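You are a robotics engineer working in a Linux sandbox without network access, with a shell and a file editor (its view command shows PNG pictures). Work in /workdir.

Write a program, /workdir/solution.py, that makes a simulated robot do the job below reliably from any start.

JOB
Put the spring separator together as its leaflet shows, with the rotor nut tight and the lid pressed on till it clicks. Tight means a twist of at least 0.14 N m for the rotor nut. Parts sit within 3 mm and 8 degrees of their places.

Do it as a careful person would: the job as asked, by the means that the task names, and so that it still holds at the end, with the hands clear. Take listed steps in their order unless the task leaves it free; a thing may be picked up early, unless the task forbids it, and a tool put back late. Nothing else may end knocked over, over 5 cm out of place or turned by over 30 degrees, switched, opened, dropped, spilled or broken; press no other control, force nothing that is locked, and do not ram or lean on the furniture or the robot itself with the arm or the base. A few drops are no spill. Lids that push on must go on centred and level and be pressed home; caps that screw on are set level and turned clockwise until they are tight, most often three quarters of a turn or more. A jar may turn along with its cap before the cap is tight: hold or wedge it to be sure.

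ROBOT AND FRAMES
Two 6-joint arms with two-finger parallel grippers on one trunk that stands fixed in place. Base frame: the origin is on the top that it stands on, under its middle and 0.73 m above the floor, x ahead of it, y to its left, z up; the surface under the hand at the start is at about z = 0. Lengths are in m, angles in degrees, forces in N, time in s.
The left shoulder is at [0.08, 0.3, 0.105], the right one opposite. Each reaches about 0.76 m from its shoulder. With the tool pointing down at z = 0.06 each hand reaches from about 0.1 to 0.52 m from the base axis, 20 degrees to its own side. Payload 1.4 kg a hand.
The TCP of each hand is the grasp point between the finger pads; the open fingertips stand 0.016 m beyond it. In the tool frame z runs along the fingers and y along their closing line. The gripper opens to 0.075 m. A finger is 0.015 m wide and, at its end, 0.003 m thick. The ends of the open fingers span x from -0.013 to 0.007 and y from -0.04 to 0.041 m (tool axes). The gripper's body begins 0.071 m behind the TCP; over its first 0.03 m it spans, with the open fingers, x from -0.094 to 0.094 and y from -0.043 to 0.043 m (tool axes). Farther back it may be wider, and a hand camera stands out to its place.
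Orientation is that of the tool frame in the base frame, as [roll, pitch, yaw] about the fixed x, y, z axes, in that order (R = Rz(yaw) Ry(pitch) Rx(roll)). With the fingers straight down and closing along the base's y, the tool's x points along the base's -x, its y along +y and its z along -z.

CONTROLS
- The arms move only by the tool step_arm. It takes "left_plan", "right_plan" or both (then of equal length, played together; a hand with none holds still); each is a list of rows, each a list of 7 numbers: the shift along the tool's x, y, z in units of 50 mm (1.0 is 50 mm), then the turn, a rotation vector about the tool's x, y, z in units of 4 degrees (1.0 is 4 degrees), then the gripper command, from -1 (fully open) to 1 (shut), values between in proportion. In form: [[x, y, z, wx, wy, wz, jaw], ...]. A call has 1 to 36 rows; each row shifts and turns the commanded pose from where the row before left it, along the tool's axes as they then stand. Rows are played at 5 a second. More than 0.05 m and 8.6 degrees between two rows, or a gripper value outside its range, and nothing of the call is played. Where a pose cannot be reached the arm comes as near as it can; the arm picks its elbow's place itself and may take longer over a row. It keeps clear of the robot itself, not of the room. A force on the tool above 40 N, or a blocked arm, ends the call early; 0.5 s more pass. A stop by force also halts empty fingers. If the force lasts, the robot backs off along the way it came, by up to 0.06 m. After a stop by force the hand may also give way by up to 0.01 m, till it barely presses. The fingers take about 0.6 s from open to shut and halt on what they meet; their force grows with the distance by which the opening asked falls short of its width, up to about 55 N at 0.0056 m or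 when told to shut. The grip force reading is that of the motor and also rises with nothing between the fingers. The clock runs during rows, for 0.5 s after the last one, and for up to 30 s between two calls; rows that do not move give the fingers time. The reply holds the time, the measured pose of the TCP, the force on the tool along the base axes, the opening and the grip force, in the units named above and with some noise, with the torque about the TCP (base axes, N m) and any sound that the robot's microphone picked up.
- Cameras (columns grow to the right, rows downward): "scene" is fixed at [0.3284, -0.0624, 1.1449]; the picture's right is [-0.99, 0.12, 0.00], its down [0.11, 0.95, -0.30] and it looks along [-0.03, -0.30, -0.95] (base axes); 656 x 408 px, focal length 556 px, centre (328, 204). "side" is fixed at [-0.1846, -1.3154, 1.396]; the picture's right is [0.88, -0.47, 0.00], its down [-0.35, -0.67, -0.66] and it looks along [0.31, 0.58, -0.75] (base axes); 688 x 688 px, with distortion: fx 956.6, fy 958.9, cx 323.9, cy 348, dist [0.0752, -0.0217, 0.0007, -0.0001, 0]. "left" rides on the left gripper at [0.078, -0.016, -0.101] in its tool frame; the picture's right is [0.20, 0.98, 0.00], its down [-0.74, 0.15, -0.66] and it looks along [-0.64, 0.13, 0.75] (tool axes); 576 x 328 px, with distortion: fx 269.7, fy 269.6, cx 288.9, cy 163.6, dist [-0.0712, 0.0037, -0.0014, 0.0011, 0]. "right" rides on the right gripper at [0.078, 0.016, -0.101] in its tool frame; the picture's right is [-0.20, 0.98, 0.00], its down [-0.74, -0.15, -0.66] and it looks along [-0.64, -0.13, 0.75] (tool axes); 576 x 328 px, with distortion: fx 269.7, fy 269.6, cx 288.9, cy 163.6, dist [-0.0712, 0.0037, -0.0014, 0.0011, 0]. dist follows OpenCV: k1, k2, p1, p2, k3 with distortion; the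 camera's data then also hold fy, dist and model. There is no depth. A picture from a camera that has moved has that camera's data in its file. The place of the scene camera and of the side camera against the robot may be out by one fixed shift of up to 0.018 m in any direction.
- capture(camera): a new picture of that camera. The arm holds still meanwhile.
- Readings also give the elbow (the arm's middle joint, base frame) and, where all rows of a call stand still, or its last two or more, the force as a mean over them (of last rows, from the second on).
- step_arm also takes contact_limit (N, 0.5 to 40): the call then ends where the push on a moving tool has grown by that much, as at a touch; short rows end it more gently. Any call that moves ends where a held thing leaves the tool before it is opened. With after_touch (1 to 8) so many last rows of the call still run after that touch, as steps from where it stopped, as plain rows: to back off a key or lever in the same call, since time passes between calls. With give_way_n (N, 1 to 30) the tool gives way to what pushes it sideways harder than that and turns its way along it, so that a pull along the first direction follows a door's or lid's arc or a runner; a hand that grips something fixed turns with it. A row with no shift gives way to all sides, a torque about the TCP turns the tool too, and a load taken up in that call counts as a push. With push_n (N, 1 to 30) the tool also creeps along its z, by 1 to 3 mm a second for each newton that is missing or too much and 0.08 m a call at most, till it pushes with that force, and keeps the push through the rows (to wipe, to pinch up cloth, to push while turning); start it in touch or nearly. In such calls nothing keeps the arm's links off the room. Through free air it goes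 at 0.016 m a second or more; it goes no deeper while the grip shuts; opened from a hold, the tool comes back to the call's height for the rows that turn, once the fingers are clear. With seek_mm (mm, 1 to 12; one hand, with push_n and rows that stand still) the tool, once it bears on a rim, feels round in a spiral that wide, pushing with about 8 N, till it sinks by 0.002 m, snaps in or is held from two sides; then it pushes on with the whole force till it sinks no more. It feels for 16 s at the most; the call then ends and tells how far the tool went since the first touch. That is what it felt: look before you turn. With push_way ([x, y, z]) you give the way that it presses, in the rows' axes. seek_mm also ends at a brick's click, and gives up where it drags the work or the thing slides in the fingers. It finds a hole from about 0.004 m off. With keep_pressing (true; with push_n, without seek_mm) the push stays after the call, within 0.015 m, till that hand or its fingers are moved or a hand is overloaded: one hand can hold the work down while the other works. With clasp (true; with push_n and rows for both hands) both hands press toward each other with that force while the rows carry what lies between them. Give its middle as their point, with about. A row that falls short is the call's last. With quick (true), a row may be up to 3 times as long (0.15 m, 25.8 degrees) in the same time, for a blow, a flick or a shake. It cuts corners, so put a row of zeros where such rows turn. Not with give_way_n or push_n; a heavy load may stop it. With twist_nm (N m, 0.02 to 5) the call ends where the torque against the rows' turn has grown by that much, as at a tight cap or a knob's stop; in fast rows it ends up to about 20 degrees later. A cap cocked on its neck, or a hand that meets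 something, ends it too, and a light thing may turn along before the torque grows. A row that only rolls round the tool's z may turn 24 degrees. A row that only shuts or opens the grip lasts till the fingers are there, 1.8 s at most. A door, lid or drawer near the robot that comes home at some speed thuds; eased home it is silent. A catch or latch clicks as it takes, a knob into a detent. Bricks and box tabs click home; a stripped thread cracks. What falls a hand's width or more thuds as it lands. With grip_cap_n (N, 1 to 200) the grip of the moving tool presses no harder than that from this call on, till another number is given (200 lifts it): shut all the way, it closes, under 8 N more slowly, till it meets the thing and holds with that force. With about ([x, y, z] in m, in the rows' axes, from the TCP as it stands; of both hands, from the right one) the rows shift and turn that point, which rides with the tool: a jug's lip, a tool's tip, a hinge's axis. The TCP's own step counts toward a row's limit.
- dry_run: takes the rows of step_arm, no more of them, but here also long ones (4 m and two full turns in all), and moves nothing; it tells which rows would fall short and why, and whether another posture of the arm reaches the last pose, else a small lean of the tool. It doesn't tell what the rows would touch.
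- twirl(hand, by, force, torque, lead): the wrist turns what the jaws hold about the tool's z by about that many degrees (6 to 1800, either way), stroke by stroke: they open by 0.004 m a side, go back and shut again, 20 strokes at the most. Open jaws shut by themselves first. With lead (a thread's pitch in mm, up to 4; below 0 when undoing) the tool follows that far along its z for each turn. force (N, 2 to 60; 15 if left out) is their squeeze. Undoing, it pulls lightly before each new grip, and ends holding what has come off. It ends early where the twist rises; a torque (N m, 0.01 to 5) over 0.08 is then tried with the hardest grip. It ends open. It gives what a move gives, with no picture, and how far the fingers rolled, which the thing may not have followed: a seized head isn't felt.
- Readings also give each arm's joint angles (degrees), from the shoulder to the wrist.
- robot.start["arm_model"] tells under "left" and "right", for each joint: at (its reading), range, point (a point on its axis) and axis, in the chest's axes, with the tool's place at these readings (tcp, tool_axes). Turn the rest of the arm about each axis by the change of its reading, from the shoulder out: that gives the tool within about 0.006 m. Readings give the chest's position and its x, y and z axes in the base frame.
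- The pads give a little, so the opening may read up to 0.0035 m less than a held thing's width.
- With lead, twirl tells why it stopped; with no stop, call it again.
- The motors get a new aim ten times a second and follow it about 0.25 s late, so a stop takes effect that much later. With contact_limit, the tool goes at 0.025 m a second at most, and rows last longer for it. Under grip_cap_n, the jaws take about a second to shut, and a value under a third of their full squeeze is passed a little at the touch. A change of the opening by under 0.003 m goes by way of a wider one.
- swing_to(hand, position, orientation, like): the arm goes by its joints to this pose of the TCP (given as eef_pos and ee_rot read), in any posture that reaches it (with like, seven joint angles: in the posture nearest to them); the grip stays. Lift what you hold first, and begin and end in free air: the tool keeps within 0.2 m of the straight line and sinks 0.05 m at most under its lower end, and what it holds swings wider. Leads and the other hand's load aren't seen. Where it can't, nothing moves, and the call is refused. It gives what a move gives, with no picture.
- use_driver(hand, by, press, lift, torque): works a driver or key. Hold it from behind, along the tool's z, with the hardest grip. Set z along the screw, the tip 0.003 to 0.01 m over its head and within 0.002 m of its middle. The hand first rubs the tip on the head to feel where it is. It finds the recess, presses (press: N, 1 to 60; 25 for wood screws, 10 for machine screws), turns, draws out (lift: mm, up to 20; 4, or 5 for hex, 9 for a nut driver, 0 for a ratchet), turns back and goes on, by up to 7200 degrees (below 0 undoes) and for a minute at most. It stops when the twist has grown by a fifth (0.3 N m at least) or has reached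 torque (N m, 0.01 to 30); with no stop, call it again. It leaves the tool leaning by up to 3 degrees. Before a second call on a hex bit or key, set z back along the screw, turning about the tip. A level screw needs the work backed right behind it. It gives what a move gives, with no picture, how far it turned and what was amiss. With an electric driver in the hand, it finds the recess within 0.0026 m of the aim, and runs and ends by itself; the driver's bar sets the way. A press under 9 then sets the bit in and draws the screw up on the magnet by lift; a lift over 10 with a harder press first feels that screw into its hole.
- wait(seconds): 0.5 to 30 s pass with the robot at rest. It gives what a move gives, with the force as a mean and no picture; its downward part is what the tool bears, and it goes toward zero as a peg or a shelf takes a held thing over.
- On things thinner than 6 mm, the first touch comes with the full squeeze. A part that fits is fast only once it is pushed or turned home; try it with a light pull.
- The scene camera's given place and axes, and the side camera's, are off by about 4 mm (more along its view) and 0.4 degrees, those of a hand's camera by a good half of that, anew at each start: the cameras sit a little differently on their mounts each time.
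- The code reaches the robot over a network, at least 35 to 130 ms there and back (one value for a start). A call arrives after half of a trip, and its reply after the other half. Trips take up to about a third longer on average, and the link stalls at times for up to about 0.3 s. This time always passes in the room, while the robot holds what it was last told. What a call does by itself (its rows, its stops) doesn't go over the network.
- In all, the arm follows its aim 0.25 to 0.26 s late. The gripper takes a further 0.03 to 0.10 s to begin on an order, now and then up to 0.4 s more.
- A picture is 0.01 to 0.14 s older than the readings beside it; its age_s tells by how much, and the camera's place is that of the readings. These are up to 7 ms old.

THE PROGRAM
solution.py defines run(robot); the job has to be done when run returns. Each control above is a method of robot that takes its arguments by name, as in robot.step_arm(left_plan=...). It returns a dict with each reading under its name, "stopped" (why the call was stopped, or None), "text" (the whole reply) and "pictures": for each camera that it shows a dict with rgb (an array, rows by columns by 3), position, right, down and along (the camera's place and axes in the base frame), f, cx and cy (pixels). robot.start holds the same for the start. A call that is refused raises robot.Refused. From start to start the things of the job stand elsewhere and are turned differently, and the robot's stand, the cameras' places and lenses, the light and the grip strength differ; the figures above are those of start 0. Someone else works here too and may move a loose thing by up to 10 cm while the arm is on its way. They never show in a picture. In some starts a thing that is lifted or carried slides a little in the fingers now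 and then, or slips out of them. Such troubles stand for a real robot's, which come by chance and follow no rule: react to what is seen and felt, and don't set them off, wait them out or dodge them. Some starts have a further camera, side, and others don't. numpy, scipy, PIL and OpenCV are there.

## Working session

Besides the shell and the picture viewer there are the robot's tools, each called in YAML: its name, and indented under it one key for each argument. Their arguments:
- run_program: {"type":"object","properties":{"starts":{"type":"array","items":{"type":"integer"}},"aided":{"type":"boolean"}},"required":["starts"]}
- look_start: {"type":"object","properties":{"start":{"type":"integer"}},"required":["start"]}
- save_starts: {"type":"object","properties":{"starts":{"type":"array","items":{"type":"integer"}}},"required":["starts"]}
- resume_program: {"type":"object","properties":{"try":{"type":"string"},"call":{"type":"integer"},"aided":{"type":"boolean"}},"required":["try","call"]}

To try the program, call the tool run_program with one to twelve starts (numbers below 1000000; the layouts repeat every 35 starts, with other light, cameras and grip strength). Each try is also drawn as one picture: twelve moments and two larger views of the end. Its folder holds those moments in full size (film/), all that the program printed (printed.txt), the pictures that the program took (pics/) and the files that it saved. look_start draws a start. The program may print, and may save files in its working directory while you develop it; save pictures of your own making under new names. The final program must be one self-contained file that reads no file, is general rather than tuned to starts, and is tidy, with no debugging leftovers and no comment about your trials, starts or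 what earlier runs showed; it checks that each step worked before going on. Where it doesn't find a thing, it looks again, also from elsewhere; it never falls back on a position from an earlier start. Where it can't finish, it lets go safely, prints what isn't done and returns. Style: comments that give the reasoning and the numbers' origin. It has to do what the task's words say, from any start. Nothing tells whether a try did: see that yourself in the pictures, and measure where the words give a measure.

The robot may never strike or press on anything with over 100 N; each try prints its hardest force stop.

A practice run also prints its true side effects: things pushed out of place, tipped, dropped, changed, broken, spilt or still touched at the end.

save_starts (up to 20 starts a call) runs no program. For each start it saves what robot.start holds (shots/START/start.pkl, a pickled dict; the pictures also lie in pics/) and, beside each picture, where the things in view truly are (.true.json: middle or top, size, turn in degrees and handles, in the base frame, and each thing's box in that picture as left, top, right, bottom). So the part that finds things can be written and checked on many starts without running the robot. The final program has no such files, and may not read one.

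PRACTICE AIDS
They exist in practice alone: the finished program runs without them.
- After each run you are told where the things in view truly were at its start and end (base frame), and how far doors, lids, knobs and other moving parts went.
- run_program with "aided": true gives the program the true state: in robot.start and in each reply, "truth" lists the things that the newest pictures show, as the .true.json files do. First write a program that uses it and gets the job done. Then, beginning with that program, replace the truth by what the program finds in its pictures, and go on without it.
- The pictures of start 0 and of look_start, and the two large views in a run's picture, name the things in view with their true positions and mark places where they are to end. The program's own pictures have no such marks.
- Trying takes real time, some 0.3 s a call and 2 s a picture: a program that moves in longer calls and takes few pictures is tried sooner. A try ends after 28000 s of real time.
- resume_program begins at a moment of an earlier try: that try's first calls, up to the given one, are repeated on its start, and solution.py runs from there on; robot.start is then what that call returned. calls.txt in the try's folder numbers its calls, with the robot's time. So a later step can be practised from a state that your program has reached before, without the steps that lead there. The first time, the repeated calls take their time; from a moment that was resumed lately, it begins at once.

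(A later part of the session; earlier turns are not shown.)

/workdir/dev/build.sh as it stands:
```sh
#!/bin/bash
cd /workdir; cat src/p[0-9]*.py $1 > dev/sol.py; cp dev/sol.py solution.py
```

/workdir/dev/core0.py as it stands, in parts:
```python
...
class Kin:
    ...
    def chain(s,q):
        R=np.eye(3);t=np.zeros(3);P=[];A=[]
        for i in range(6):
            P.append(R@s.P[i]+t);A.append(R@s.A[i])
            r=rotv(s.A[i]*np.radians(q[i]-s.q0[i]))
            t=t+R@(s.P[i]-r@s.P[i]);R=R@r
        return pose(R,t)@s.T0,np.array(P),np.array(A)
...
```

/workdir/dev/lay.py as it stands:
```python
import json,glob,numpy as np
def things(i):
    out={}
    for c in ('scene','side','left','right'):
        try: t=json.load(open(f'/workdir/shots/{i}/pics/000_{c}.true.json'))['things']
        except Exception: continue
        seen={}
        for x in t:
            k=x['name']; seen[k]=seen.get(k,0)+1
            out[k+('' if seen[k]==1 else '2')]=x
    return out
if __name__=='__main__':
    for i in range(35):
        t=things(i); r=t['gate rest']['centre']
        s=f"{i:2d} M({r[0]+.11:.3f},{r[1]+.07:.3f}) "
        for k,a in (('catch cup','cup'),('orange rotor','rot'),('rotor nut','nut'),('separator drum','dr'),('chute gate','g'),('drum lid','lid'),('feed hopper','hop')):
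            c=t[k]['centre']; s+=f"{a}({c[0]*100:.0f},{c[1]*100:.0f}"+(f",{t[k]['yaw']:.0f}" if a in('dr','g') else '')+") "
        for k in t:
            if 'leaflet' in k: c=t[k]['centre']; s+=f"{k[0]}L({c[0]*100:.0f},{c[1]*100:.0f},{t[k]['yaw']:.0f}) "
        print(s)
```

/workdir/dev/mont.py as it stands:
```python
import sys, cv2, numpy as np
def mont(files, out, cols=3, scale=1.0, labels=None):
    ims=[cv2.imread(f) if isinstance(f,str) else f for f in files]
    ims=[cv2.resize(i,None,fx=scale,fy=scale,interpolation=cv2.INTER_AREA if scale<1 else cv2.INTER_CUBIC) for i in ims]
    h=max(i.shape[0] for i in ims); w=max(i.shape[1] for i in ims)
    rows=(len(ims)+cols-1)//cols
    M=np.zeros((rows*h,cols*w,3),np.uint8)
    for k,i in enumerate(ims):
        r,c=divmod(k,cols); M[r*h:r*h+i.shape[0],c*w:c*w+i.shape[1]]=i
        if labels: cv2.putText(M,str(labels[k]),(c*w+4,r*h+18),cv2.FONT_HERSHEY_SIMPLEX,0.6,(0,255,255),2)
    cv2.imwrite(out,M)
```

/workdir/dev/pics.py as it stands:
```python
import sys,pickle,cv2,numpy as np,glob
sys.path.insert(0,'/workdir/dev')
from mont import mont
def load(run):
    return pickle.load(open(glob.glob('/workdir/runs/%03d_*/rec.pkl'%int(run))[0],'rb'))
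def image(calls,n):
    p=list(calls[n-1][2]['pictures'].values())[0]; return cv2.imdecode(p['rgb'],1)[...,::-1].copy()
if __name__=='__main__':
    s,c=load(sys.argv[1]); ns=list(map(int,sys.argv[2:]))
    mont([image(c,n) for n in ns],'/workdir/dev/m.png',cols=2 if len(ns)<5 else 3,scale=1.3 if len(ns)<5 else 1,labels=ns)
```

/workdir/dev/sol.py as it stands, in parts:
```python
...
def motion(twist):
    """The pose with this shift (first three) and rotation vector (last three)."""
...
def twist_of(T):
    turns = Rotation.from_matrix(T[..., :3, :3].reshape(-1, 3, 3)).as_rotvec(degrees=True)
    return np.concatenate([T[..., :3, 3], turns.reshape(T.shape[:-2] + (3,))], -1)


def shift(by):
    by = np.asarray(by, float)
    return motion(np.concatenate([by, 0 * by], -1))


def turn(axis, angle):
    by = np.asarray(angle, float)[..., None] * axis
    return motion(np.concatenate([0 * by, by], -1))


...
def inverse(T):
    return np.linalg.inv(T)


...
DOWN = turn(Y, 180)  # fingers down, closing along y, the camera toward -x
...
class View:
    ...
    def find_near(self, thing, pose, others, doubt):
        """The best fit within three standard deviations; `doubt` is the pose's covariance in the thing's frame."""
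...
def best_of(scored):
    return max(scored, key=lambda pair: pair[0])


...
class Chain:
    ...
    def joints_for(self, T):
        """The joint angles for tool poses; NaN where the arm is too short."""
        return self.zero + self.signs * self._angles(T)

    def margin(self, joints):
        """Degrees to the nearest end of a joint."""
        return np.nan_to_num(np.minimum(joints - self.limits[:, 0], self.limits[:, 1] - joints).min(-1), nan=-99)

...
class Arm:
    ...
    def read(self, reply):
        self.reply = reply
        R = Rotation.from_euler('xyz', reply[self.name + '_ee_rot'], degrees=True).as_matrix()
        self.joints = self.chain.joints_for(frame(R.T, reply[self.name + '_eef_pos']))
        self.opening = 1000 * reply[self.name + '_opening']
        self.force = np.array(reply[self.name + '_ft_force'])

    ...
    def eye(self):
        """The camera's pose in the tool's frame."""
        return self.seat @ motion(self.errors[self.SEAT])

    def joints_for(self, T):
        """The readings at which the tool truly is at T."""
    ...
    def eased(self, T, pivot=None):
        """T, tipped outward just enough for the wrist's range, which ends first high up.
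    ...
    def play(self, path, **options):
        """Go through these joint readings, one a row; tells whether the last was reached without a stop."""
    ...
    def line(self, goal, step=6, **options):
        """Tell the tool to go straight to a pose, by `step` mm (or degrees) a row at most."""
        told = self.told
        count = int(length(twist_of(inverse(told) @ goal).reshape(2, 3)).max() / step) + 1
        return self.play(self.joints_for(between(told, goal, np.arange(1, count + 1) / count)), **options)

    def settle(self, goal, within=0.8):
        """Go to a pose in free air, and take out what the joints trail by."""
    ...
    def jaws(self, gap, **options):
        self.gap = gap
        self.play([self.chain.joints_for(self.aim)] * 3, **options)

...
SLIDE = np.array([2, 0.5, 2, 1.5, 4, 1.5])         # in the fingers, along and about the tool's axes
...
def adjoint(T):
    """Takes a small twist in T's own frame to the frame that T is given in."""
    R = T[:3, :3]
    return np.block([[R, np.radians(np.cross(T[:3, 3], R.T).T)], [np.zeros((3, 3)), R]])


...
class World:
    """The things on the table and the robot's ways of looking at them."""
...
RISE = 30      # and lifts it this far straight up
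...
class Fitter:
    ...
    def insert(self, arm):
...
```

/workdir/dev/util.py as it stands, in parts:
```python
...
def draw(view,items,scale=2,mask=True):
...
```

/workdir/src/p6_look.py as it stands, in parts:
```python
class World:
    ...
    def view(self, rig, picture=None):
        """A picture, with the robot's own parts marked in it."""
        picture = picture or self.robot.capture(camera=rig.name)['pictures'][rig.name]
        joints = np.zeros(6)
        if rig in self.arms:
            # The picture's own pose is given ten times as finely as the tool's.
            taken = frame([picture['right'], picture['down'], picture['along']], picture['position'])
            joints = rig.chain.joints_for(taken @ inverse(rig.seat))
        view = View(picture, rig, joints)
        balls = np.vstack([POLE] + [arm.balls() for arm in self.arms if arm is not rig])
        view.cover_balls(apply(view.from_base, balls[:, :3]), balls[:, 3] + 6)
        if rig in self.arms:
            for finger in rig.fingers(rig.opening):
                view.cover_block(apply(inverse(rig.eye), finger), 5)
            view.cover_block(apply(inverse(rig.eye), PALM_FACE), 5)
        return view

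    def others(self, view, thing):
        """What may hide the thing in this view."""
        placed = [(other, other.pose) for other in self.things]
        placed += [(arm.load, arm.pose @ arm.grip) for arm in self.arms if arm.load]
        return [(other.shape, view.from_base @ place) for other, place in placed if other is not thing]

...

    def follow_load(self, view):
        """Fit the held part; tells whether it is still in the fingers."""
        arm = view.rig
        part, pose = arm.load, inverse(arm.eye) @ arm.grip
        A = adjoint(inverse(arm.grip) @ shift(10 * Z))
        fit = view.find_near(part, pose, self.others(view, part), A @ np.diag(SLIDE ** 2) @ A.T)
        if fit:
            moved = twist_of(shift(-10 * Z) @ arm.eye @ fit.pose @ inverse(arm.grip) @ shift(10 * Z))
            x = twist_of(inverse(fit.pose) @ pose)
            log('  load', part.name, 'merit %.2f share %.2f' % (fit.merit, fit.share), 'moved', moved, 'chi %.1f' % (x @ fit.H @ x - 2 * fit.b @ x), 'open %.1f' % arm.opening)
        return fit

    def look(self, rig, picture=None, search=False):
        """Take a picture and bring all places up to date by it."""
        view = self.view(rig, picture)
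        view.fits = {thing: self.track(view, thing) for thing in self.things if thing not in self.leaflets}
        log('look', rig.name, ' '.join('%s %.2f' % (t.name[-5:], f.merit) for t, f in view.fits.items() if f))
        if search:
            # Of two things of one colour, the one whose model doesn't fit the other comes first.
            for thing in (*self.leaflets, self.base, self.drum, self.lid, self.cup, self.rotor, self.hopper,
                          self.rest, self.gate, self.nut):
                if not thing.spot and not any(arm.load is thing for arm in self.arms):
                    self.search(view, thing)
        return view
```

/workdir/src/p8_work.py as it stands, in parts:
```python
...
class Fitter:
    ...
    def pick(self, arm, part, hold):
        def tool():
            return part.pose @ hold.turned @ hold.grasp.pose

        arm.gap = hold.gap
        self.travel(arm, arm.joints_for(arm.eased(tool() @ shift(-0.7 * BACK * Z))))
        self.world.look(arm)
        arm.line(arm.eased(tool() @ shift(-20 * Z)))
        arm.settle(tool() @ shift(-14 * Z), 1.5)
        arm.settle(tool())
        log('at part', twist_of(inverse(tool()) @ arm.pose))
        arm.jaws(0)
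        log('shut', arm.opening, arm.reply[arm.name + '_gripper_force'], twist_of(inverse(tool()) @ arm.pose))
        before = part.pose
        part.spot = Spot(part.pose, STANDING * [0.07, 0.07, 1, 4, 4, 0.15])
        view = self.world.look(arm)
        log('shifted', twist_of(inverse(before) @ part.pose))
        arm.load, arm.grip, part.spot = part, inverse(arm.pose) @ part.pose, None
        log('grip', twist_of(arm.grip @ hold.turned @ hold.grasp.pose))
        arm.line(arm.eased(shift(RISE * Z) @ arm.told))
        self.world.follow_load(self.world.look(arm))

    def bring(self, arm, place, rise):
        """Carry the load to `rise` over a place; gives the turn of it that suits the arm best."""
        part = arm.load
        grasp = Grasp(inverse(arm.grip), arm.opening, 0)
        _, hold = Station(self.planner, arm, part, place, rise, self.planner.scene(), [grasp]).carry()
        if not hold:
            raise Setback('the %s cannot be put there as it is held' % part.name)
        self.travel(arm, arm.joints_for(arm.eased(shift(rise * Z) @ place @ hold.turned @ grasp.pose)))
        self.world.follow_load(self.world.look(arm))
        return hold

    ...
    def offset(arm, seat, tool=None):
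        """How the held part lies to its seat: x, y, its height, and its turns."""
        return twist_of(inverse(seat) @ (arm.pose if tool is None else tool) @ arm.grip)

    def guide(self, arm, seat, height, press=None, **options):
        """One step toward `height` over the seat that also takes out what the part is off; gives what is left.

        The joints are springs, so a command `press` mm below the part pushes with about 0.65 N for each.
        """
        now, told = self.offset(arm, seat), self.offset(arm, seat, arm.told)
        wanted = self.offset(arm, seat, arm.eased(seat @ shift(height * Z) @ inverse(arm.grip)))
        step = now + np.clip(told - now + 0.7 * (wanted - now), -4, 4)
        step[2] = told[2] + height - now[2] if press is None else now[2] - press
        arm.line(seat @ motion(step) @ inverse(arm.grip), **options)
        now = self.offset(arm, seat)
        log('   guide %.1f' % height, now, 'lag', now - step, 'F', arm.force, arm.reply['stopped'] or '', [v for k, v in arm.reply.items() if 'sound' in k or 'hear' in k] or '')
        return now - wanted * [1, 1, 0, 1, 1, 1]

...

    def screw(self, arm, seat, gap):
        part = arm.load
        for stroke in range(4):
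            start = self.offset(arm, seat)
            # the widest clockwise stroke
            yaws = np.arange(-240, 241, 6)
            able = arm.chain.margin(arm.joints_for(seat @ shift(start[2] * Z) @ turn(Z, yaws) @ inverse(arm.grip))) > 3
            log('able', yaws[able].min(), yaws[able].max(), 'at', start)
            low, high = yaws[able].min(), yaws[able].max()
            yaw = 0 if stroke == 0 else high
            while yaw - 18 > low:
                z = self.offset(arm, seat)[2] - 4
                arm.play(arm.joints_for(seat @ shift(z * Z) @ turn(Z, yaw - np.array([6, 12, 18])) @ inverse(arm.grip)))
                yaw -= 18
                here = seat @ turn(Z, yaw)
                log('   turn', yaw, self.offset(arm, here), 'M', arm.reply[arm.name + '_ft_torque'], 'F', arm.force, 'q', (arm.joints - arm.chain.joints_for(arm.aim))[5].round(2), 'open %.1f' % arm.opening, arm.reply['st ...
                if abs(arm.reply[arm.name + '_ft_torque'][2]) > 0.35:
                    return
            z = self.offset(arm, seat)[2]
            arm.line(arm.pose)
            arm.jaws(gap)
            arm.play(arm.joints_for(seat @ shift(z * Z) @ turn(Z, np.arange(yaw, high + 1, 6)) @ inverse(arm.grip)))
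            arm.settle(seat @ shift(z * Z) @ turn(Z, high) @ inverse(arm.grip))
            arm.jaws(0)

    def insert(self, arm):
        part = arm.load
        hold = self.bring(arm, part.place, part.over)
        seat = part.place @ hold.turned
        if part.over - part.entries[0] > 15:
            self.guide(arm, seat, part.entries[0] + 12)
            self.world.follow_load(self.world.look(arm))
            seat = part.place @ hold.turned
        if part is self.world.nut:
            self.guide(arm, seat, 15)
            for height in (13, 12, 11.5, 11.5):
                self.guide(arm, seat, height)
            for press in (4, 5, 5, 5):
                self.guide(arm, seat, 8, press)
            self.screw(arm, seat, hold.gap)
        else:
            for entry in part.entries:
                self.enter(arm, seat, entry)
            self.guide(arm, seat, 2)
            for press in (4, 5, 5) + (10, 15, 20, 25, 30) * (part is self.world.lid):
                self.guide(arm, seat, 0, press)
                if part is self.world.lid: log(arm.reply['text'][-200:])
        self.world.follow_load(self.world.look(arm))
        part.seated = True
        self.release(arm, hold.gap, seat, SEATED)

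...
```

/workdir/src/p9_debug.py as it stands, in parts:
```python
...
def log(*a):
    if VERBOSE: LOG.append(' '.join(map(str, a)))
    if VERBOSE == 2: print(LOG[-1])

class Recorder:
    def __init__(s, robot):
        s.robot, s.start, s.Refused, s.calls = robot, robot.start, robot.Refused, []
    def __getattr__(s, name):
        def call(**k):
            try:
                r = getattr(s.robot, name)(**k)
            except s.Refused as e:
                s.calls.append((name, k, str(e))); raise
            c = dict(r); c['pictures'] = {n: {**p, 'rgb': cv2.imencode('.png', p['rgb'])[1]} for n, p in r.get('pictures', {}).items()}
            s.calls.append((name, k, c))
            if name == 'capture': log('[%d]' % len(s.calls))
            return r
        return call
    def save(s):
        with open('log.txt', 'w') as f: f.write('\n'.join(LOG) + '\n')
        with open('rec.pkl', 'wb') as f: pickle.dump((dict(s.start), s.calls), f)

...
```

```bash
cd /workdir && python3 - <<'E'
import sys; sys.path.insert(0,'dev')
from pics import *
s,c=load(11)
for n in list(range(1,8))+list(range(78,91)):
    name,k,r=c[n-1]
    print(n,np.round(k['right_plan'][-1],4),r['right_eef_pos'],r['right_ee_rot'],r['right_joint angles'],r['right_elbow'])
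print(c[-1][2]['text'])
E
```

```text
1 [ 4.195e-01 -4.100e-03 -5.780e-02  1.300e-03 -8.344e-01 -2.000e-04
 -1.000e+00] [0.2205, -0.2985, 0.1861] [179.7, 24.8, 180.0] [0.4, -35.0, 0.0, 115.1, 75.1, 89.9, 0.3] [-0.071, -0.301, 0.321]
2 [ 0.0376  0.3963 -0.0122 -0.7338  0.0202 -1.5035 -1.    ] [0.1789, -0.1912, 0.1863] [178.8, 25.0, -140.5] [41.5, -35.1, 0.0, 115.1, 74.9, 89.6, 1.9] [-0.0389, -0.3869, 0.3209]
3 [-0.3746  0.025   0.3898  0.0414  0.464  -0.0156 -1.    ] [0.2973, -0.0844, 0.1493] [-179.8, 12.1, -139.9] [42.3, 9.2, 0.0, 88.2, 70.4, 90.6, 2.1] [0.106, -0.258, 0.3662]
4 [ 0. -0. -0. -0.  0.  0. -1.] [0.2978, -0.0844, 0.1491] [-179.8, 12.1, -139.9] [42.2, 9.3, 0.0, 88.1, 70.5, 90.6, 2.1] [0.106, -0.258, 0.3662]
5 [ 0. -0. -0. -0.  0.  0. -1.] [0.2978, -0.0844, 0.1491] [-179.8, 12.1, -139.9] [42.2, 9.3, 0.0, 88.1, 70.5, 90.6, 2.1] [0.106, -0.258, 0.3662]
6 [ 0. -0. -0. -0.  0.  0. -1.] [0.2978, -0.0844, 0.1491] [-179.8, 12.1, -139.9] [42.2, 9.3, 0.0, 88.1, 70.5, 90.6, 2.1] [0.1072, -0.2579, 0.366]
7 [ 0. -0. -0. -0.  0.  0. -1.] [0.2978, -0.0843, 0.1491] [-179.8, 12.1, -139.9] [42.2, 9.3, 0.0, 88.1, 70.5, 90.6, 2.1] [0.1072, -0.2579, 0.366]
78 [-1.70e-03 -3.30e-03 -8.00e-04 -1.77e-02 -1.91e-02 -5.10e-03 -1.00e+00] [0.2974, -0.0822, 0.1507] [-179.9, 11.9, -140.0] [42.6, 9.9, 0.0, 87.1, 71.1, 90.7, 2.5] [0.1079, -0.2559, 0.3651]
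79 [ 0. -0. -0. -0.  0.  0. -1.] [0.2977, -0.0825, 0.1509] [-179.9, 11.9, -140.1] [42.5, 9.8, 0.0, 87.1, 71.2, 90.6, 2.5] [0.1079, -0.2559, 0.3651]
80 [ 0.0021 -0.      0.0098 -0.     -0.      0.     -1.    ] [0.2978, -0.0826, 0.1507] [-179.9, 12.0, -140.1] [42.4, 9.8, 0.0, 87.1, 71.1, 90.6, 2.5] [0.1079, -0.2559, 0.3651]
81 [ 0.0021 -0.      0.0098  0.      0.      0.     -1.    ] [0.2983, -0.0817, 0.1504] [-179.9, 12.2, -140.1] [42.5, 9.9, 0.0, 87.2, 70.8, 90.6, 2.5] [0.1079, -0.2559, 0.3651]
82 [ 0.0021 -0.      0.0098 -0.     -0.      0.     -1.    ] [0.2986, -0.0824, 0.1495] [-179.9, 12.0, -140.1] [42.4, 9.9, 0.0, 87.4, 70.7, 90.6, 2.4] [0.1079, -0.2559, 0.3651]
83 [ 0.0021 -0.      0.0098  0.      0.     -0.     -1.    ] [0.2986, -0.0824, 0.1495] [-179.9, 12.0, -140.1] [42.4, 9.9, 0.0, 87.4, 70.7, 90.6, 2.4] [0.1079, -0.2559, 0.3651]
84 [ 0.0021 -0.      0.0098  0.      0.      0.     -1.    ] [0.2986, -0.0824, 0.1495] [-179.9, 12.0, -140.1] [42.4, 9.9, 0.0, 87.4, 70.7, 90.6, 2.4] [0.1079, -0.2559, 0.3651]
85 [ 0.0021 -0.      0.0098 -0.     -0.      0.     -1.    ] [0.2977, -0.082, 0.1474] [-179.9, 11.9, -140.1] [42.5, 9.9, 0.0, 87.8, 70.4, 90.6, 2.5] [0.1079, -0.2559, 0.3651]
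86 [ 0.0021 -0.      0.0098  0.      0.     -0.     -1.    ] [0.2978, -0.0822, 0.1472] [-179.9, 11.9, -140.1] [42.4, 9.9, 0.0, 87.9, 70.3, 90.6, 2.5] [0.1079, -0.2559, 0.3651]
87 [ 0.0021 -0.      0.0098 -0.      0.     -0.     -1.    ] [0.2975, -0.083, 0.1451] [-179.9, 11.7, -140.1] [42.4, 9.8, 0.0, 88.5, 70.0, 90.6, 2.5] [0.1079, -0.2559, 0.3651]
88 [ 0.0021 -0.      0.0098  0.     -0.      0.     -1.    ] [0.2972, -0.0826, 0.1449] [-179.9, 11.7, -140.1] [42.5, 9.8, 0.0, 88.5, 70.0, 90.6, 2.5] [0.1079, -0.2559, 0.3651]
89 [ 0.0021 -0.      0.0098 -0.      0.     -0.     -1.    ] [0.2971, -0.0826, 0.1449] [-179.9, 11.7, -140.1] [42.5, 9.8, 0.0, 88.5, 70.0, 90.6, 2.5] [0.1079, -0.2559, 0.3651]
90 [ 0.0021 -0.      0.0098  0.     -0.      0.     -1.    ] [0.2971, -0.0823, 0.1448] [-179.9, 11.7, -140.0] [42.5, 9.9, 0.0, 88.5, 70.0, 90.6, 2.5] [0.1079, -0.2559, 0.3651]
t: 122.0
left_eef_pos: [0.3959, 0.2966, 0.1132]
left_ee_rot: [-179.8, -1.7, -180.0]
left_ft_force: [0.7, 0.5, -0.7]
left_ft_torque: [0.0, -0.01, -0.01]
left_opening: 0.0749
left_gripper_force: 0.0
left_joint angles: [0.4, 25.8, 0.0, 75.9, 80.0, 89.8, 0.4]
left_elbow: [0.1948, 0.2988, 0.343]
right_eef_pos: [0.2971, -0.0823, 0.1448]
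right_ee_rot: [-179.9, 11.7, -140.0]
right_ft_force: [-0.6, -2.0, -0.6]
right_ft_torque: [-0.02, 0.0, 0.04]
right_opening: 0.0749
right_gripper_force: 0.0
right_joint angles: [42.5, 9.9, 0.0, 88.5, 70.0, 90.6, 2.5]
right_elbow: [0.1079, -0.2559, 0.3651]
right joints allow a turn about the tool's z of: [120.0, -120.0]
chest position: [-0.0, -0.0, 0.105]
chest axes: [[1.0, 0.0, 0.0], [0.0, 1.0, 0.0], [0.0, 0.0, 1.0]]
```

```bash
cd /workdir && python3 - <<'E'
import re
p='src/p6_look.py'; s=open(p).read()
a=s.index('    def follow_load'); b=s.index('    def look(')
s=s[:a]+'''    def follow_load(self, view):
        """Fit the held part, which may have slid in the fingers; tells whether it was seen there."""
        arm = view.rig
        part, A = arm.load, adjoint(inverse(arm.grip) @ shift(10 * Z))
        for spread in (SLIDE, 2.5 * SLIDE):
            fit = view.find_near(part, inverse(arm.eye) @ arm.grip, self.others(view, part), A @ np.diag(spread ** 2) @ A.T)
            if fit: log('  load', part.name, 'merit %.2f share %.2f' % (fit.merit, fit.share), 'moved', twist_of(shift(-10 * Z) @ arm.eye @ fit.pose @ inverse(arm.grip) @ shift(10 * Z)), 'open %.1f' % arm.opening)
            if fit and fit.merit > 0.36:
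                arm.grip = arm.eye @ fit.pose
                return True
        return False

'''+s[b:]
s=s.replace('''            joints = rig.chain.joints_for(taken @ inverse(rig.seat))
''','''            joints = rig.joints = rig.chain.joints_for(taken @ inverse(rig.seat))
''')
open(p,'w').write(s)
p='src/p8_work.py'; s=open(p).read()
a=s.index("        log('at part'"); b=s.index('    def bring')
s=s[:a]+'''        # The pads centre the part and square it up; along them it stays where it was.
        off = twist_of(inverse(arm.pose) @ tool())
        arm.jaws(0)
        log('shut', off, arm.opening, arm.reply[arm.name + '_gripper_force'], twist_of(inverse(arm.pose) @ tool()))
        arm.load, part.spot = part, None
        arm.grip = motion(off * [1, 0, 1, 0, 1, 0]) @ inverse(hold.turned @ hold.grasp.pose)
        arm.line(arm.eased(shift(RISE * Z) @ arm.told))
        self.world.follow_load(self.world.look(arm))

'''+s[b:]
s=s.replace("arm.settle(tool() @ shift(-14 * Z), 1.5)\n        arm.settle(tool())","arm.settle(tool() @ shift(-14 * Z), 2)\n        arm.settle(tool(), 1.2)")
a=s.index("    def screw"); b=s.index('    def insert')
s=s[:a]+'''    def screw(self, arm, seat, gap):
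        part = arm.load
        def tool(z, yaw):
            return arm.eased(seat @ shift(z * Z) @ turn(Z, yaw) @ inverse(grip), grip[:3, 3])
        grip = arm.grip
        yaws = np.arange(-240, 241, 6)
        q = arm.joints_for(tool(5, yaws))
        good = (arm.chain.margin(q) > 1) & (np.abs(q[:, 5] - q[40, 5] + yaws) < 60)
        low, high = yaws[good].min(), yaws[good].max()
        log('able', low, high, q[40], twist_of(grip))
        for stroke in range(12):
            yaw = 0 if stroke == 0 else high
            while yaw - 36 >= low:
                z = self.offset(arm, seat)[2] - 4
                arm.play(arm.joints_for(tool(z, yaw - np.arange(6, 37, 6))))
                yaw -= 36
                here = seat @ turn(Z, yaw)
                log('   turn', yaw, self.offset(arm, here), 'M', arm.reply[arm.name + '_ft_torque'], 'F', arm.force, 'q', (arm.joints - arm.chain.joints_for(arm.aim))[5].round(2), 'open %.1f' % arm.opening, arm.reply['stopped'] or '', extra(arm.reply))
                if abs(arm.reply[arm.name + '_ft_torque'][2]) > 0.3:
                    return
            z = self.offset(arm, seat)[2]
            self.world.look(arm)
            arm.line(arm.pose)
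            arm.jaws(gap)
            arm.play(arm.joints_for(tool(z, np.arange(yaw, high + 1, 6))))
            arm.settle(tool(z, high), 1.2)
            self.world.look(arm)
            arm.jaws(0)

'''+s[b:]
s=s.replace("[v for k, v in arm.reply.items() if 'sound' in k or 'hear' in k] or ''","extra(arm.reply)")
open(p,'w').write(s)
p='src/p9_debug.py'; s=open(p).read()
s=s.replace("class Recorder","""def extra(r):
    return {k: v for k, v in r.items() if k not in ('t', 'stopped', 'text', 'pictures', 'truth', 'taken') and not k.startswith(('left', 'right', 'chest'))} or ''

class Recorder""")
open(p,'w').write(s)
E
dev/build.sh
```

```text
(no output)
```

run_program:
  starts: [12]
  aided: true

```text
start 12: the program ran to its end; ended at 184 s after 123 calls; force stops 0; side effects: none; picture: runs/012_start12/film.png
truly, at the start (base frame, m): catch cup middle [0.382, -0.061, 0.028], turned -72.0 degrees; orange rotor middle [0.261, 0.117, 0.013], turned -173.0 degrees; separator drum middle [0.409, 0.072, 0.031], turned -93.0 degrees; chute gate middle [0.12, -0.099, 0.006], turned -176.0 degrees; feed hopper middle [0.043, -0.139, 0.023], turned -88.0 degrees; rotor nut middle [0.261, 0.035, 0.007], turned 46.0 degrees; drum lid middle [0.148, 0.006, 0.014], turned -120.0 degrees; thumb nut middle [0.333, 0.333, 0.007], turned 90.0 degrees; press bridge middle [0.413, 0.368, 0.006], turned -86.0 degrees; thumb nut middle [0.323, 0.403, 0.007], turned 90.0 degrees; palm knob middle [0.233, 0.378, 0.015], turned 90.0 degrees; spring separator leaflet middle [0.579, -0.069, 0.133], turned -91.0 degrees; hand press leaflet middle [0.582, 0.538, 0.133], turned -90.0 degrees; gate rest middle [0.188, -0.102, 0.007], turned 0.0 degrees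; brass die middle [0.193, 0.523, 0.008], turned -84.0 degrees; return spring middle [0.308, 0.688, 0.025], turned 90.0 degrees
truly, at the end (base frame, m): catch cup middle [0.298, -0.13, 0.034], turned -74.0 degrees; orange rotor middle [0.298, -0.032, 0.087], turned -180.0 degrees; separator drum middle [0.409, 0.072, 0.031], turned -93.0 degrees; chute gate middle [0.12, -0.099, 0.006], turned -176.0 degrees; feed hopper middle [0.043, -0.139, 0.023], turned -88.0 degrees; rotor nut middle [0.318, -0.052, 0.083], turned 170.0 degrees; drum lid middle [0.148, 0.006, 0.014], turned -120.0 degrees; gate rest middle [0.188, -0.102, 0.007], turned 0.0 degrees; palm knob middle [0.233, 0.378, 0.015], turned 90.0 degrees; thumb nut middle [0.333, 0.333, 0.007], turned 90.0 degrees; thumb nut middle [0.323, 0.403, 0.007], turned 90.0 degrees; press bridge middle [0.413, 0.368, 0.006], turned -86.0 degrees; spring separator leaflet middle [0.579, -0.069, 0.133], turned -91.0 degrees; brass die middle [0.193, 0.523, 0.008], turned -84.0 degrees; return spring middle [0.308, 0.688, 0.025], turned 90.0 degrees; hand press leaflet middle [0.582, 0.538, 0.133], turned -90.0 degrees
ool(z, high), 1.2)
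    ~~~~~~~~~~^^^^^^^^^^^^^^^^^^^^
  File "solution.py", line 807, in settle
    self.line(self.told @ motion(0.8 * miss))
    ~~~~~~~~~^^^^^^^^^^^^^^^^^^^^^^^^^^^^^^^^
  File "solution.py", line 797, in line
    return self.play(self.joints_for(between(told, goal, np.arange(1, count + 1) / count)), **options)
           ~~~~~~~~~^^^^^^^^^^^^^^^^^^^^^^^^^^^^^^^^^^^^^^^^^^^^^^^^^^^^^^^^^^^^^^^^^^^^^^^^^^^^^^^^^^
  File "solution.py", line 781, in play
    raise Setback('the %s arm does not reach that far' % self.name)
<run_path>.Setback: the right arm does not reach that far

calls 123 real 256 cpu 24
```

```bash
cd /workdir && grep -n "ERRAND right rotor nut" runs/012*/log.txt | head -1; sed -n '/ERRAND right rotor nut/,$p' runs/012*/log.txt | grep -v '^way' | cut -c1-200 | head -230
```

```text
111:ERRAND right rotor nut seat w 23.6 gap 39.6 t 112.9
ERRAND right rotor nut seat w 23.6 gap 39.6 t 112.9
[81]
look right base 0.38 rotor 0.68 r nut 0.63 drum 0.62 lid 0.59
shut [ 0.08 -0.69 -0.55 -0.06  0.   -0.13] 23.8 60.3 [-0.32 -1.3  -2.43 -0.06 -0.1  -0.03]
[89]
look right base 0.41 rotor 0.66 drum 0.65 lid 0.57
  load rotor nut merit 0.55 share 0.27 moved [-1.37  0.55  0.29  2.08  2.3  -0.24] open 23.8
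[91]
look right base 0.59  rest 0.50 h cup 0.72 rotor 0.57 drum 0.55  gate 0.48
  load rotor nut merit 0.43 share 0.55 moved [ 2.05  0.36  4.81 -0.3   7.11 -0.16] open 23.3
   guide 15.0 [ 0.14 -1.88 14.33 -2.98 -0.79  0.21] lag [ 0.36 -0.6  -2.93 -0.03 -0.51  0.19] F [-0.2 -0.7 -2.8]  
   guide 13.0 [ 0.54 -1.4  14.49 -0.91 -0.25 -0.13] lag [ 0.86 -1.44 -1.45 -0.04 -0.52 -0.  ] F [-0.4 -1.9 -2.6]  
   guide 12.0 [-0.51 -0.96 14.49 -0.74  0.3  -0.05] lag [ 0.2  -1.98  1.02 -0.5  -0.14 -0.01] F [4.8 4.8 4.9]  
   guide 11.5 [-0.77  0.23 14.1  -0.61  0.64 -0.19] lag [-0.41 -1.47  3.61 -0.89  0.41 -0.19] F [3.4 4.7 5.7]  
   guide 11.5 [-0.37 -0.91 13.84 -0.15  0.45 -0.03] lag [-0.54 -2.46  5.93 -0.86  0.67 -0.16] F [ 0.3 -0.4  2.9]  
   guide 8.0 [-0.4  -0.49 13.96 -0.1   0.26 -0.16] lag [-0.82 -2.68  4.12 -0.91  0.79 -0.31] F [-2.8 -2.6 -0.8]  
   guide 8.0 [-0.95  0.57 13.64  0.26  0.04  0.  ] lag [-1.64 -1.96  4.67 -0.62  0.75 -0.26] F [-5.6 -6.5 -2.4]  
   guide 8.0 [-0.67 -0.37 13.83  0.28 -0.06  0.19] lag [-2.02 -2.51  5.19 -0.41  0.68 -0.08] F [0.6 1.1 3.5]  
   guide 8.0 [-0.51  0.45 14.01  0.04  0.09  0.01] lag [-2.32 -1.95  5.18 -0.46  0.79 -0.12] F [2.7 4.1 4.6]  
able -18 210 [46.61 16.07 83.82 77.06 98.09 92.46] [  -0.36    0.68   23.49  138.49 -107.29  -13.1 ]
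[101]
look right base 0.63  rest 0.40 h cup 0.72 rotor 0.65 drum 0.58  gate 0.47
[108]
    track rotor share 0.86 merit 0.51 chi 99.6
look right base 0.49  rest 0.41 h cup 0.72 rotor 0.51 drum 0.68  gate 0.61 lid 0.50 opper 0.59
   turn 174 [-1.27  2.8  11.64 -0.07 -0.08  0.21] M [0.0, 0.06, 0.08] F [2.8 3.  2.1] q 0.33 open 0.0  
   turn 138 [-2.41  2.12  7.19 -0.26  0.42  0.48] M [0.04, 0.01, 0.03] F [-3.3 -5.2 -2.8] q -0.09 open 0.0  
   turn 102 [-2.43  1.23  3.88 -0.41 -0.03  0.12] M [0.03, 0.0, 0.04] F [0.6 1.  0.5] q 0.22 open 0.0  
   turn 66 [-3.07  0.91  3.32  0.38  0.61  0.15] M [-0.07, 0.01, 0.04] F [1.7 2.9 1.9] q 0.05 open 0.0  
   turn 30 [-5.16 -1.18 -0.7  -0.18  0.57 -0.14] M [0.03, -0.03, 0.07] F [ 0.1 -0.6 -1.1] q 0.39 open 0.0  
   turn -6 [-5.25 -3.68 -3.46 -0.85  1.05 -0.25] M [0.03, 0.02, 0.04] F [1.3 3.1 1.8] q 0.3 open 0.0  
[116]
look right base 0.58  rest 0.43 h cup 0.68 rotor 0.63 drum 0.61  gate 0.50
Traceback (most recent call last):
  File "solution.py", line 1656, in run
    try: main(robot)
         ~~~~^^^^^^^
  File "solution.py", line 1620, in main
    fitter.fit(part)
    ~~~~~~~~~~^^^^^^
  File "solution.py", line 1608, in fit
    self.insert(arm)
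    ~~~~~~~~~~~^^^^^
  File "solution.py", line 1579, in insert
    self.screw(arm, seat, hold.gap)
    ~~~~~~~~~~^^^^^^^^^^^^^^^^^^^^^
  File "solution.py", line 1561, in screw
    arm.settle(tool(z, high), 1.2)
    ~~~~~~~~~~^^^^^^^^^^^^^^^^^^^^
  File "solution.py", line 807, in settle
    self.line(self.told @ motion(0.8 * miss))
    ~~~~~~~~~^^^^^^^^^^^^^^^^^^^^^^^^^^^^^^^^
  File "solution.py", line 797, in line
    return self.play(self.joints_for(between(told, goal, np.arange(1, count + 1) / count)), **options)
           ~~~~~~~~~^^^^^^^^^^^^^^^^^^^^^^^^^^^^^^^^^^^^^^^^^^^^^^^^^^^^^^^^^^^^^^^^^^^^^^^^^^^^^^^^^^
  File "solution.py", line 781, in play
    raise Setback('the %s arm does not reach that far' % self.name)
<run_path>.Setback: the right arm does not reach that far
```

```bash
cd /workdir && cat > dev/zoom.py <<'E'
import sys; sys.path.insert(0,'/workdir/dev')
from pics import *
s,c=load(sys.argv[1]); x0,y0,x1,y1=map(int,sys.argv[2].split(',')); ns=list(map(int,sys.argv[3:]))
cols=2 if len(ns)<5 else 3
k=1500/cols/(x1-x0)
mont([cv2.resize(image(c,n)[y0:y1,x0:x1],None,fx=k,fy=k,interpolation=cv2.INTER_CUBIC) for n in ns],'/workdir/dev/m.png',cols=cols,scale=1,labels=ns)
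E
python3 dev/zoom.py 12 220,60,380,200 89 91 101 108; python3 - <<'E'
import sys; sys.path.insert(0,'/workdir/dev')
from pics import *
s,c=load(12)
for n in (81,89,91,101,108,116):
    r=c[n-1][2]
    print(n,[ (t['name'],t['centre'],t.get('tilt'),t['yaw']) for t in r.get('truth',[]) if 'rotor' in t['name']])
E
```

```text
81 [('orange rotor', [0.298, -0.032, 0.086], 0, -180.0), ('rotor nut', [0.261, 0.035, 0.007], 0, 46.0)]
89 [('orange rotor', [0.298, -0.032, 0.086], 0, -180.0), ('rotor nut', [0.26, 0.035, 0.033], 0, 46.0)]
91 [('orange rotor', [0.298, -0.032, 0.086], 0, -180.0), ('rotor nut', [0.296, -0.03, 0.118], 3, -86.0)]
101 [('orange rotor', [0.298, -0.032, 0.086], 0, -180.0), ('rotor nut', [0.299, -0.033, 0.117], 5, -86.0)]
108 [('orange rotor', [0.298, -0.032, 0.087], 3, -180.0), ('rotor nut', [0.318, -0.052, 0.083], 177, 170.0)]
116 [('orange rotor', [0.298, -0.032, 0.087], 3, -180.0), ('rotor nut', [0.318, -0.052, 0.083], 177, 170.0)]
```

View /workdir/dev/m.png

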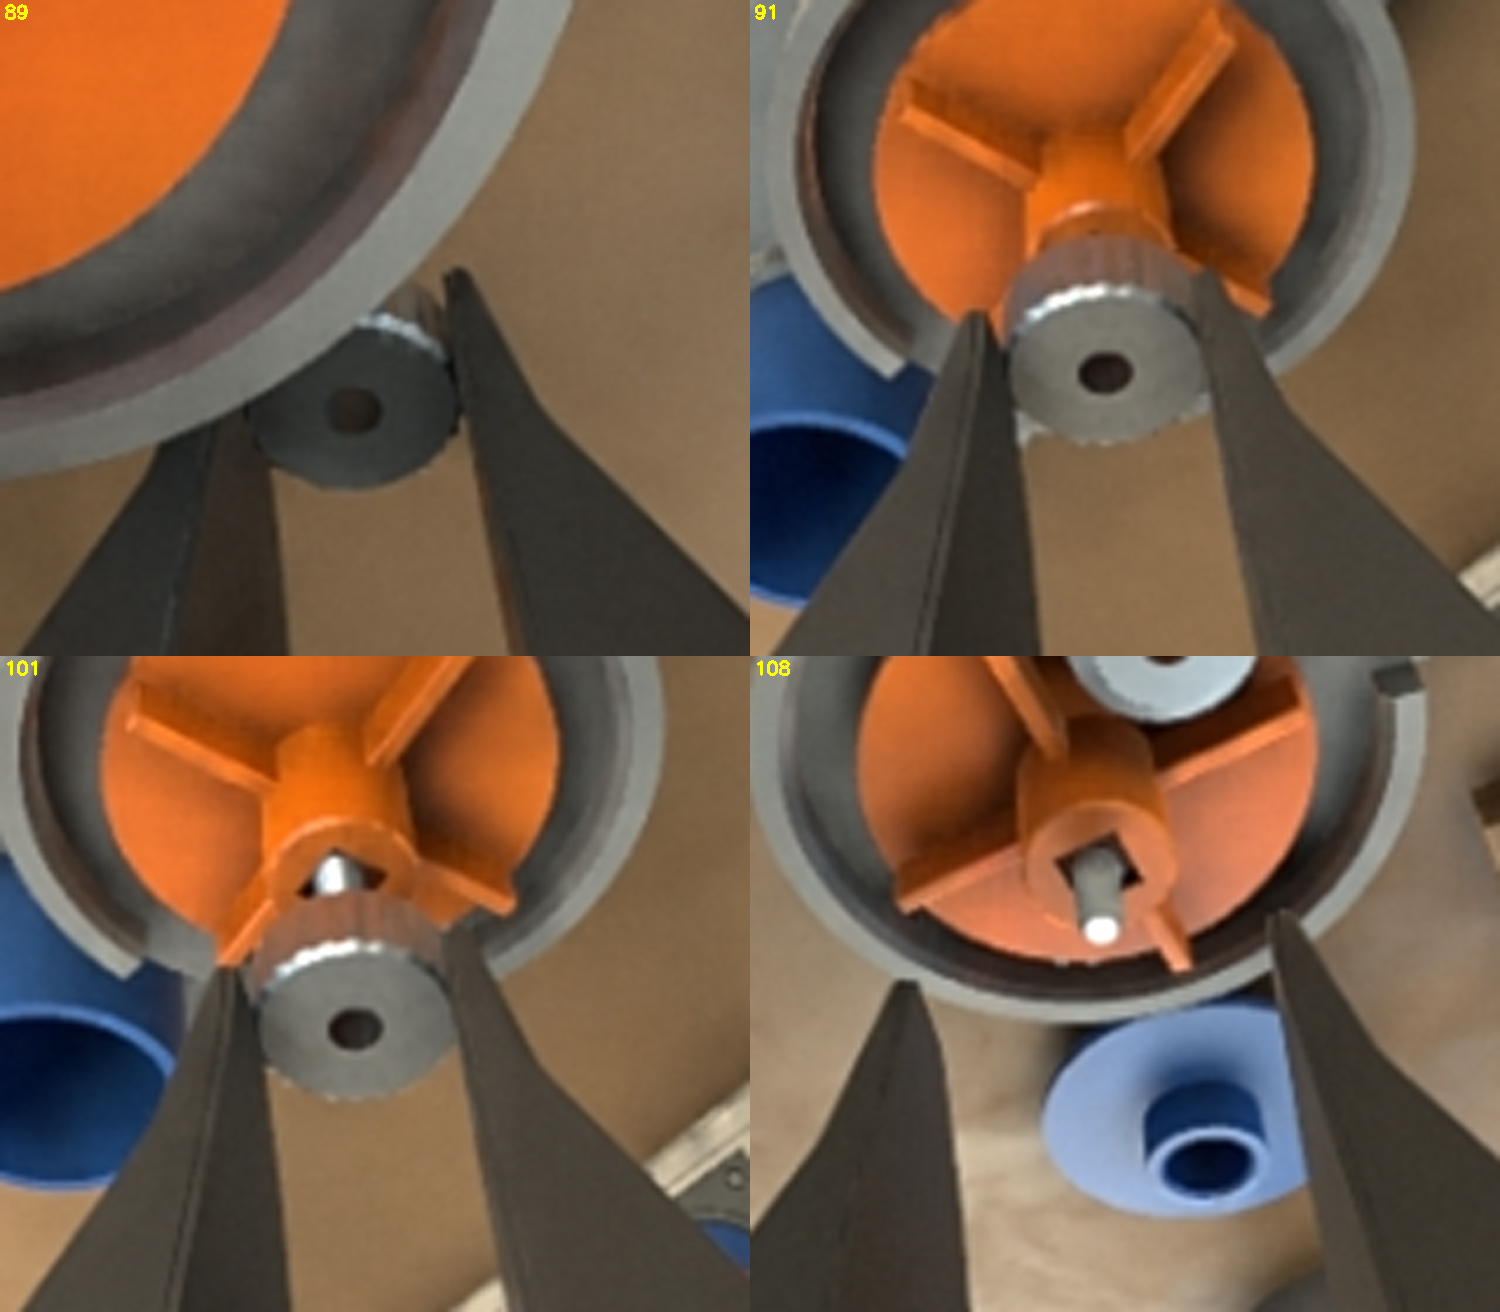

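```bash
cd /workdir && export OMP_NUM_THREADS=1 OPENBLAS_NUM_THREADS=1 && cat > dev/held.py <<'E'
from util import *
from pics import load,image
import sol; sol.VERBOSE=False
class R: pass
def held_view(run,n,side='right'):
    s,c=load(run); R.start=s; w=World(R); arm=[a for a in w.arms if a.name==side][0]
    for m in range(n,0,-1):
        if c[m-1][0]!='capture': arm.read(c[m-1][2]); break
    p=dict(c[n-1][2]['pictures'][side]); p['rgb']=cv2.imdecode(p['rgb'],1)
    return w,arm,w.view(arm,p)
def crop(view,items,box,k):
    im=draw(view,items,scale=k,mask=False); x0,y0,x1,y1=box; return im[y0*k:y1*k,x0*k:x1*k]
if __name__=='__main__':
    out=[]
    for run,n in ((10,108),(10,110),(12,89),(12,91),(12,101)):
        w,arm,v=held_view(run,n); part=w.nut
        best=[]
        for dz in (0,3,6):
            grip=inverse(shift(7*Z)@DOWN@shift([2.5,0,4.5-16-dz]))
            A=adjoint(inverse(grip)@shift(10*Z))
            f=v.find_near(part,inverse(arm.eye)@grip,[],A@np.diag(SLIDE**2)@A.T)
            g=arm.eye@f.pose; C=inverse(f.H+inverse(A@np.diag(SLIDE**2)@A.T))
            print(run,n,dz,'merit %.2f'%f.merit,'foot',g[:3,3],'axis',np.degrees(g[:2,2]),'sd',np.sqrt(np.diag(C)))
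            best.append((f.merit,f.pose))
        out.append(crop(v,[(part.shape,best_of(best)[1])],(260,100,330,175),7))
    mont(out,'dev/m.png',cols=3,scale=1)
E
python3 dev/held.py
```

```text
10 108 0 merit 0.15 foot [-3.72 -0.03 19.46] axis [-1.55 -0.18] sd [0.81 0.38 1.   1.25 1.11 1.49]
10 108 3 merit 0.14 foot [-3.11  0.02 18.98] axis [-2.53  0.07] sd [0.89 0.4  1.04 1.27 1.16 1.49]
10 108 6 merit 0.14 foot [-4.48  0.46 21.43] axis [-2.64 -0.36] sd [0.85 0.43 1.02 1.24 1.07 1.49]
10 110 0 merit 0.22 foot [-11.17   0.93  13.02] axis [18.39  0.12] sd [0.42 0.33 1.4  1.28 1.34 1.49]
10 110 3 merit 0.19 foot [-13.87   0.97  18.9 ] axis [ 9.54 -0.75] sd [0.6  0.36 1.19 1.28 1.8  1.49]
10 110 6 merit 0.15 foot [-10.08  -0.04  24.16] axis [ 6.26 -0.24] sd [0.71 0.4  1.05 1.28 1.23 1.49]
12 89 0 merit 0.10 foot [-7.16  0.38 14.47] axis [3.93 0.91] sd [0.75 0.39 1.14 1.36 1.41 1.49]
12 89 3 merit 0.10 foot [-8.2   0.03 16.46] axis [ 1.84 -0.01] sd [0.79 0.41 1.15 1.38 1.43 1.49]
12 89 6 merit 0.11 foot [-6.39  1.73 23.62] axis [ 7.25 -1.57] sd [0.66 0.42 1.08 1.28 1.34 1.49]
12 91 0 merit 0.11 foot [ 2.35  0.56 21.66] axis [-18.17  -0.33] sd [1.19 0.34 0.83 1.31 1.26 1.49]
12 91 3 merit 0.11 foot [ 2.18  0.5  21.98] axis [-18.36  -0.38] sd [1.2  0.36 0.85 1.33 1.28 1.49]
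12 91 6 merit 0.24 foot [-11.07   1.67  21.56] axis [20.91 -1.46] sd [0.32 0.37 1.37 1.24 1.22 1.49]
12 101 0 merit 0.13 foot [ 5.19 -0.41 21.6 ] axis [-13.61  -0.07] sd [0.87 0.25 0.84 0.97 1.1  1.49]
12 101 3 merit 0.15 foot [ 4.88 -0.8  23.88] axis [-17.28   0.43] sd [0.98 0.26 0.81 1.   1.15 1.49]
12 101 6 merit 0.14 foot [-1.71  0.68 27.15] axis [13.09 -0.36] sd [0.4  0.29 1.15 1.12 1.24 1.49]
```

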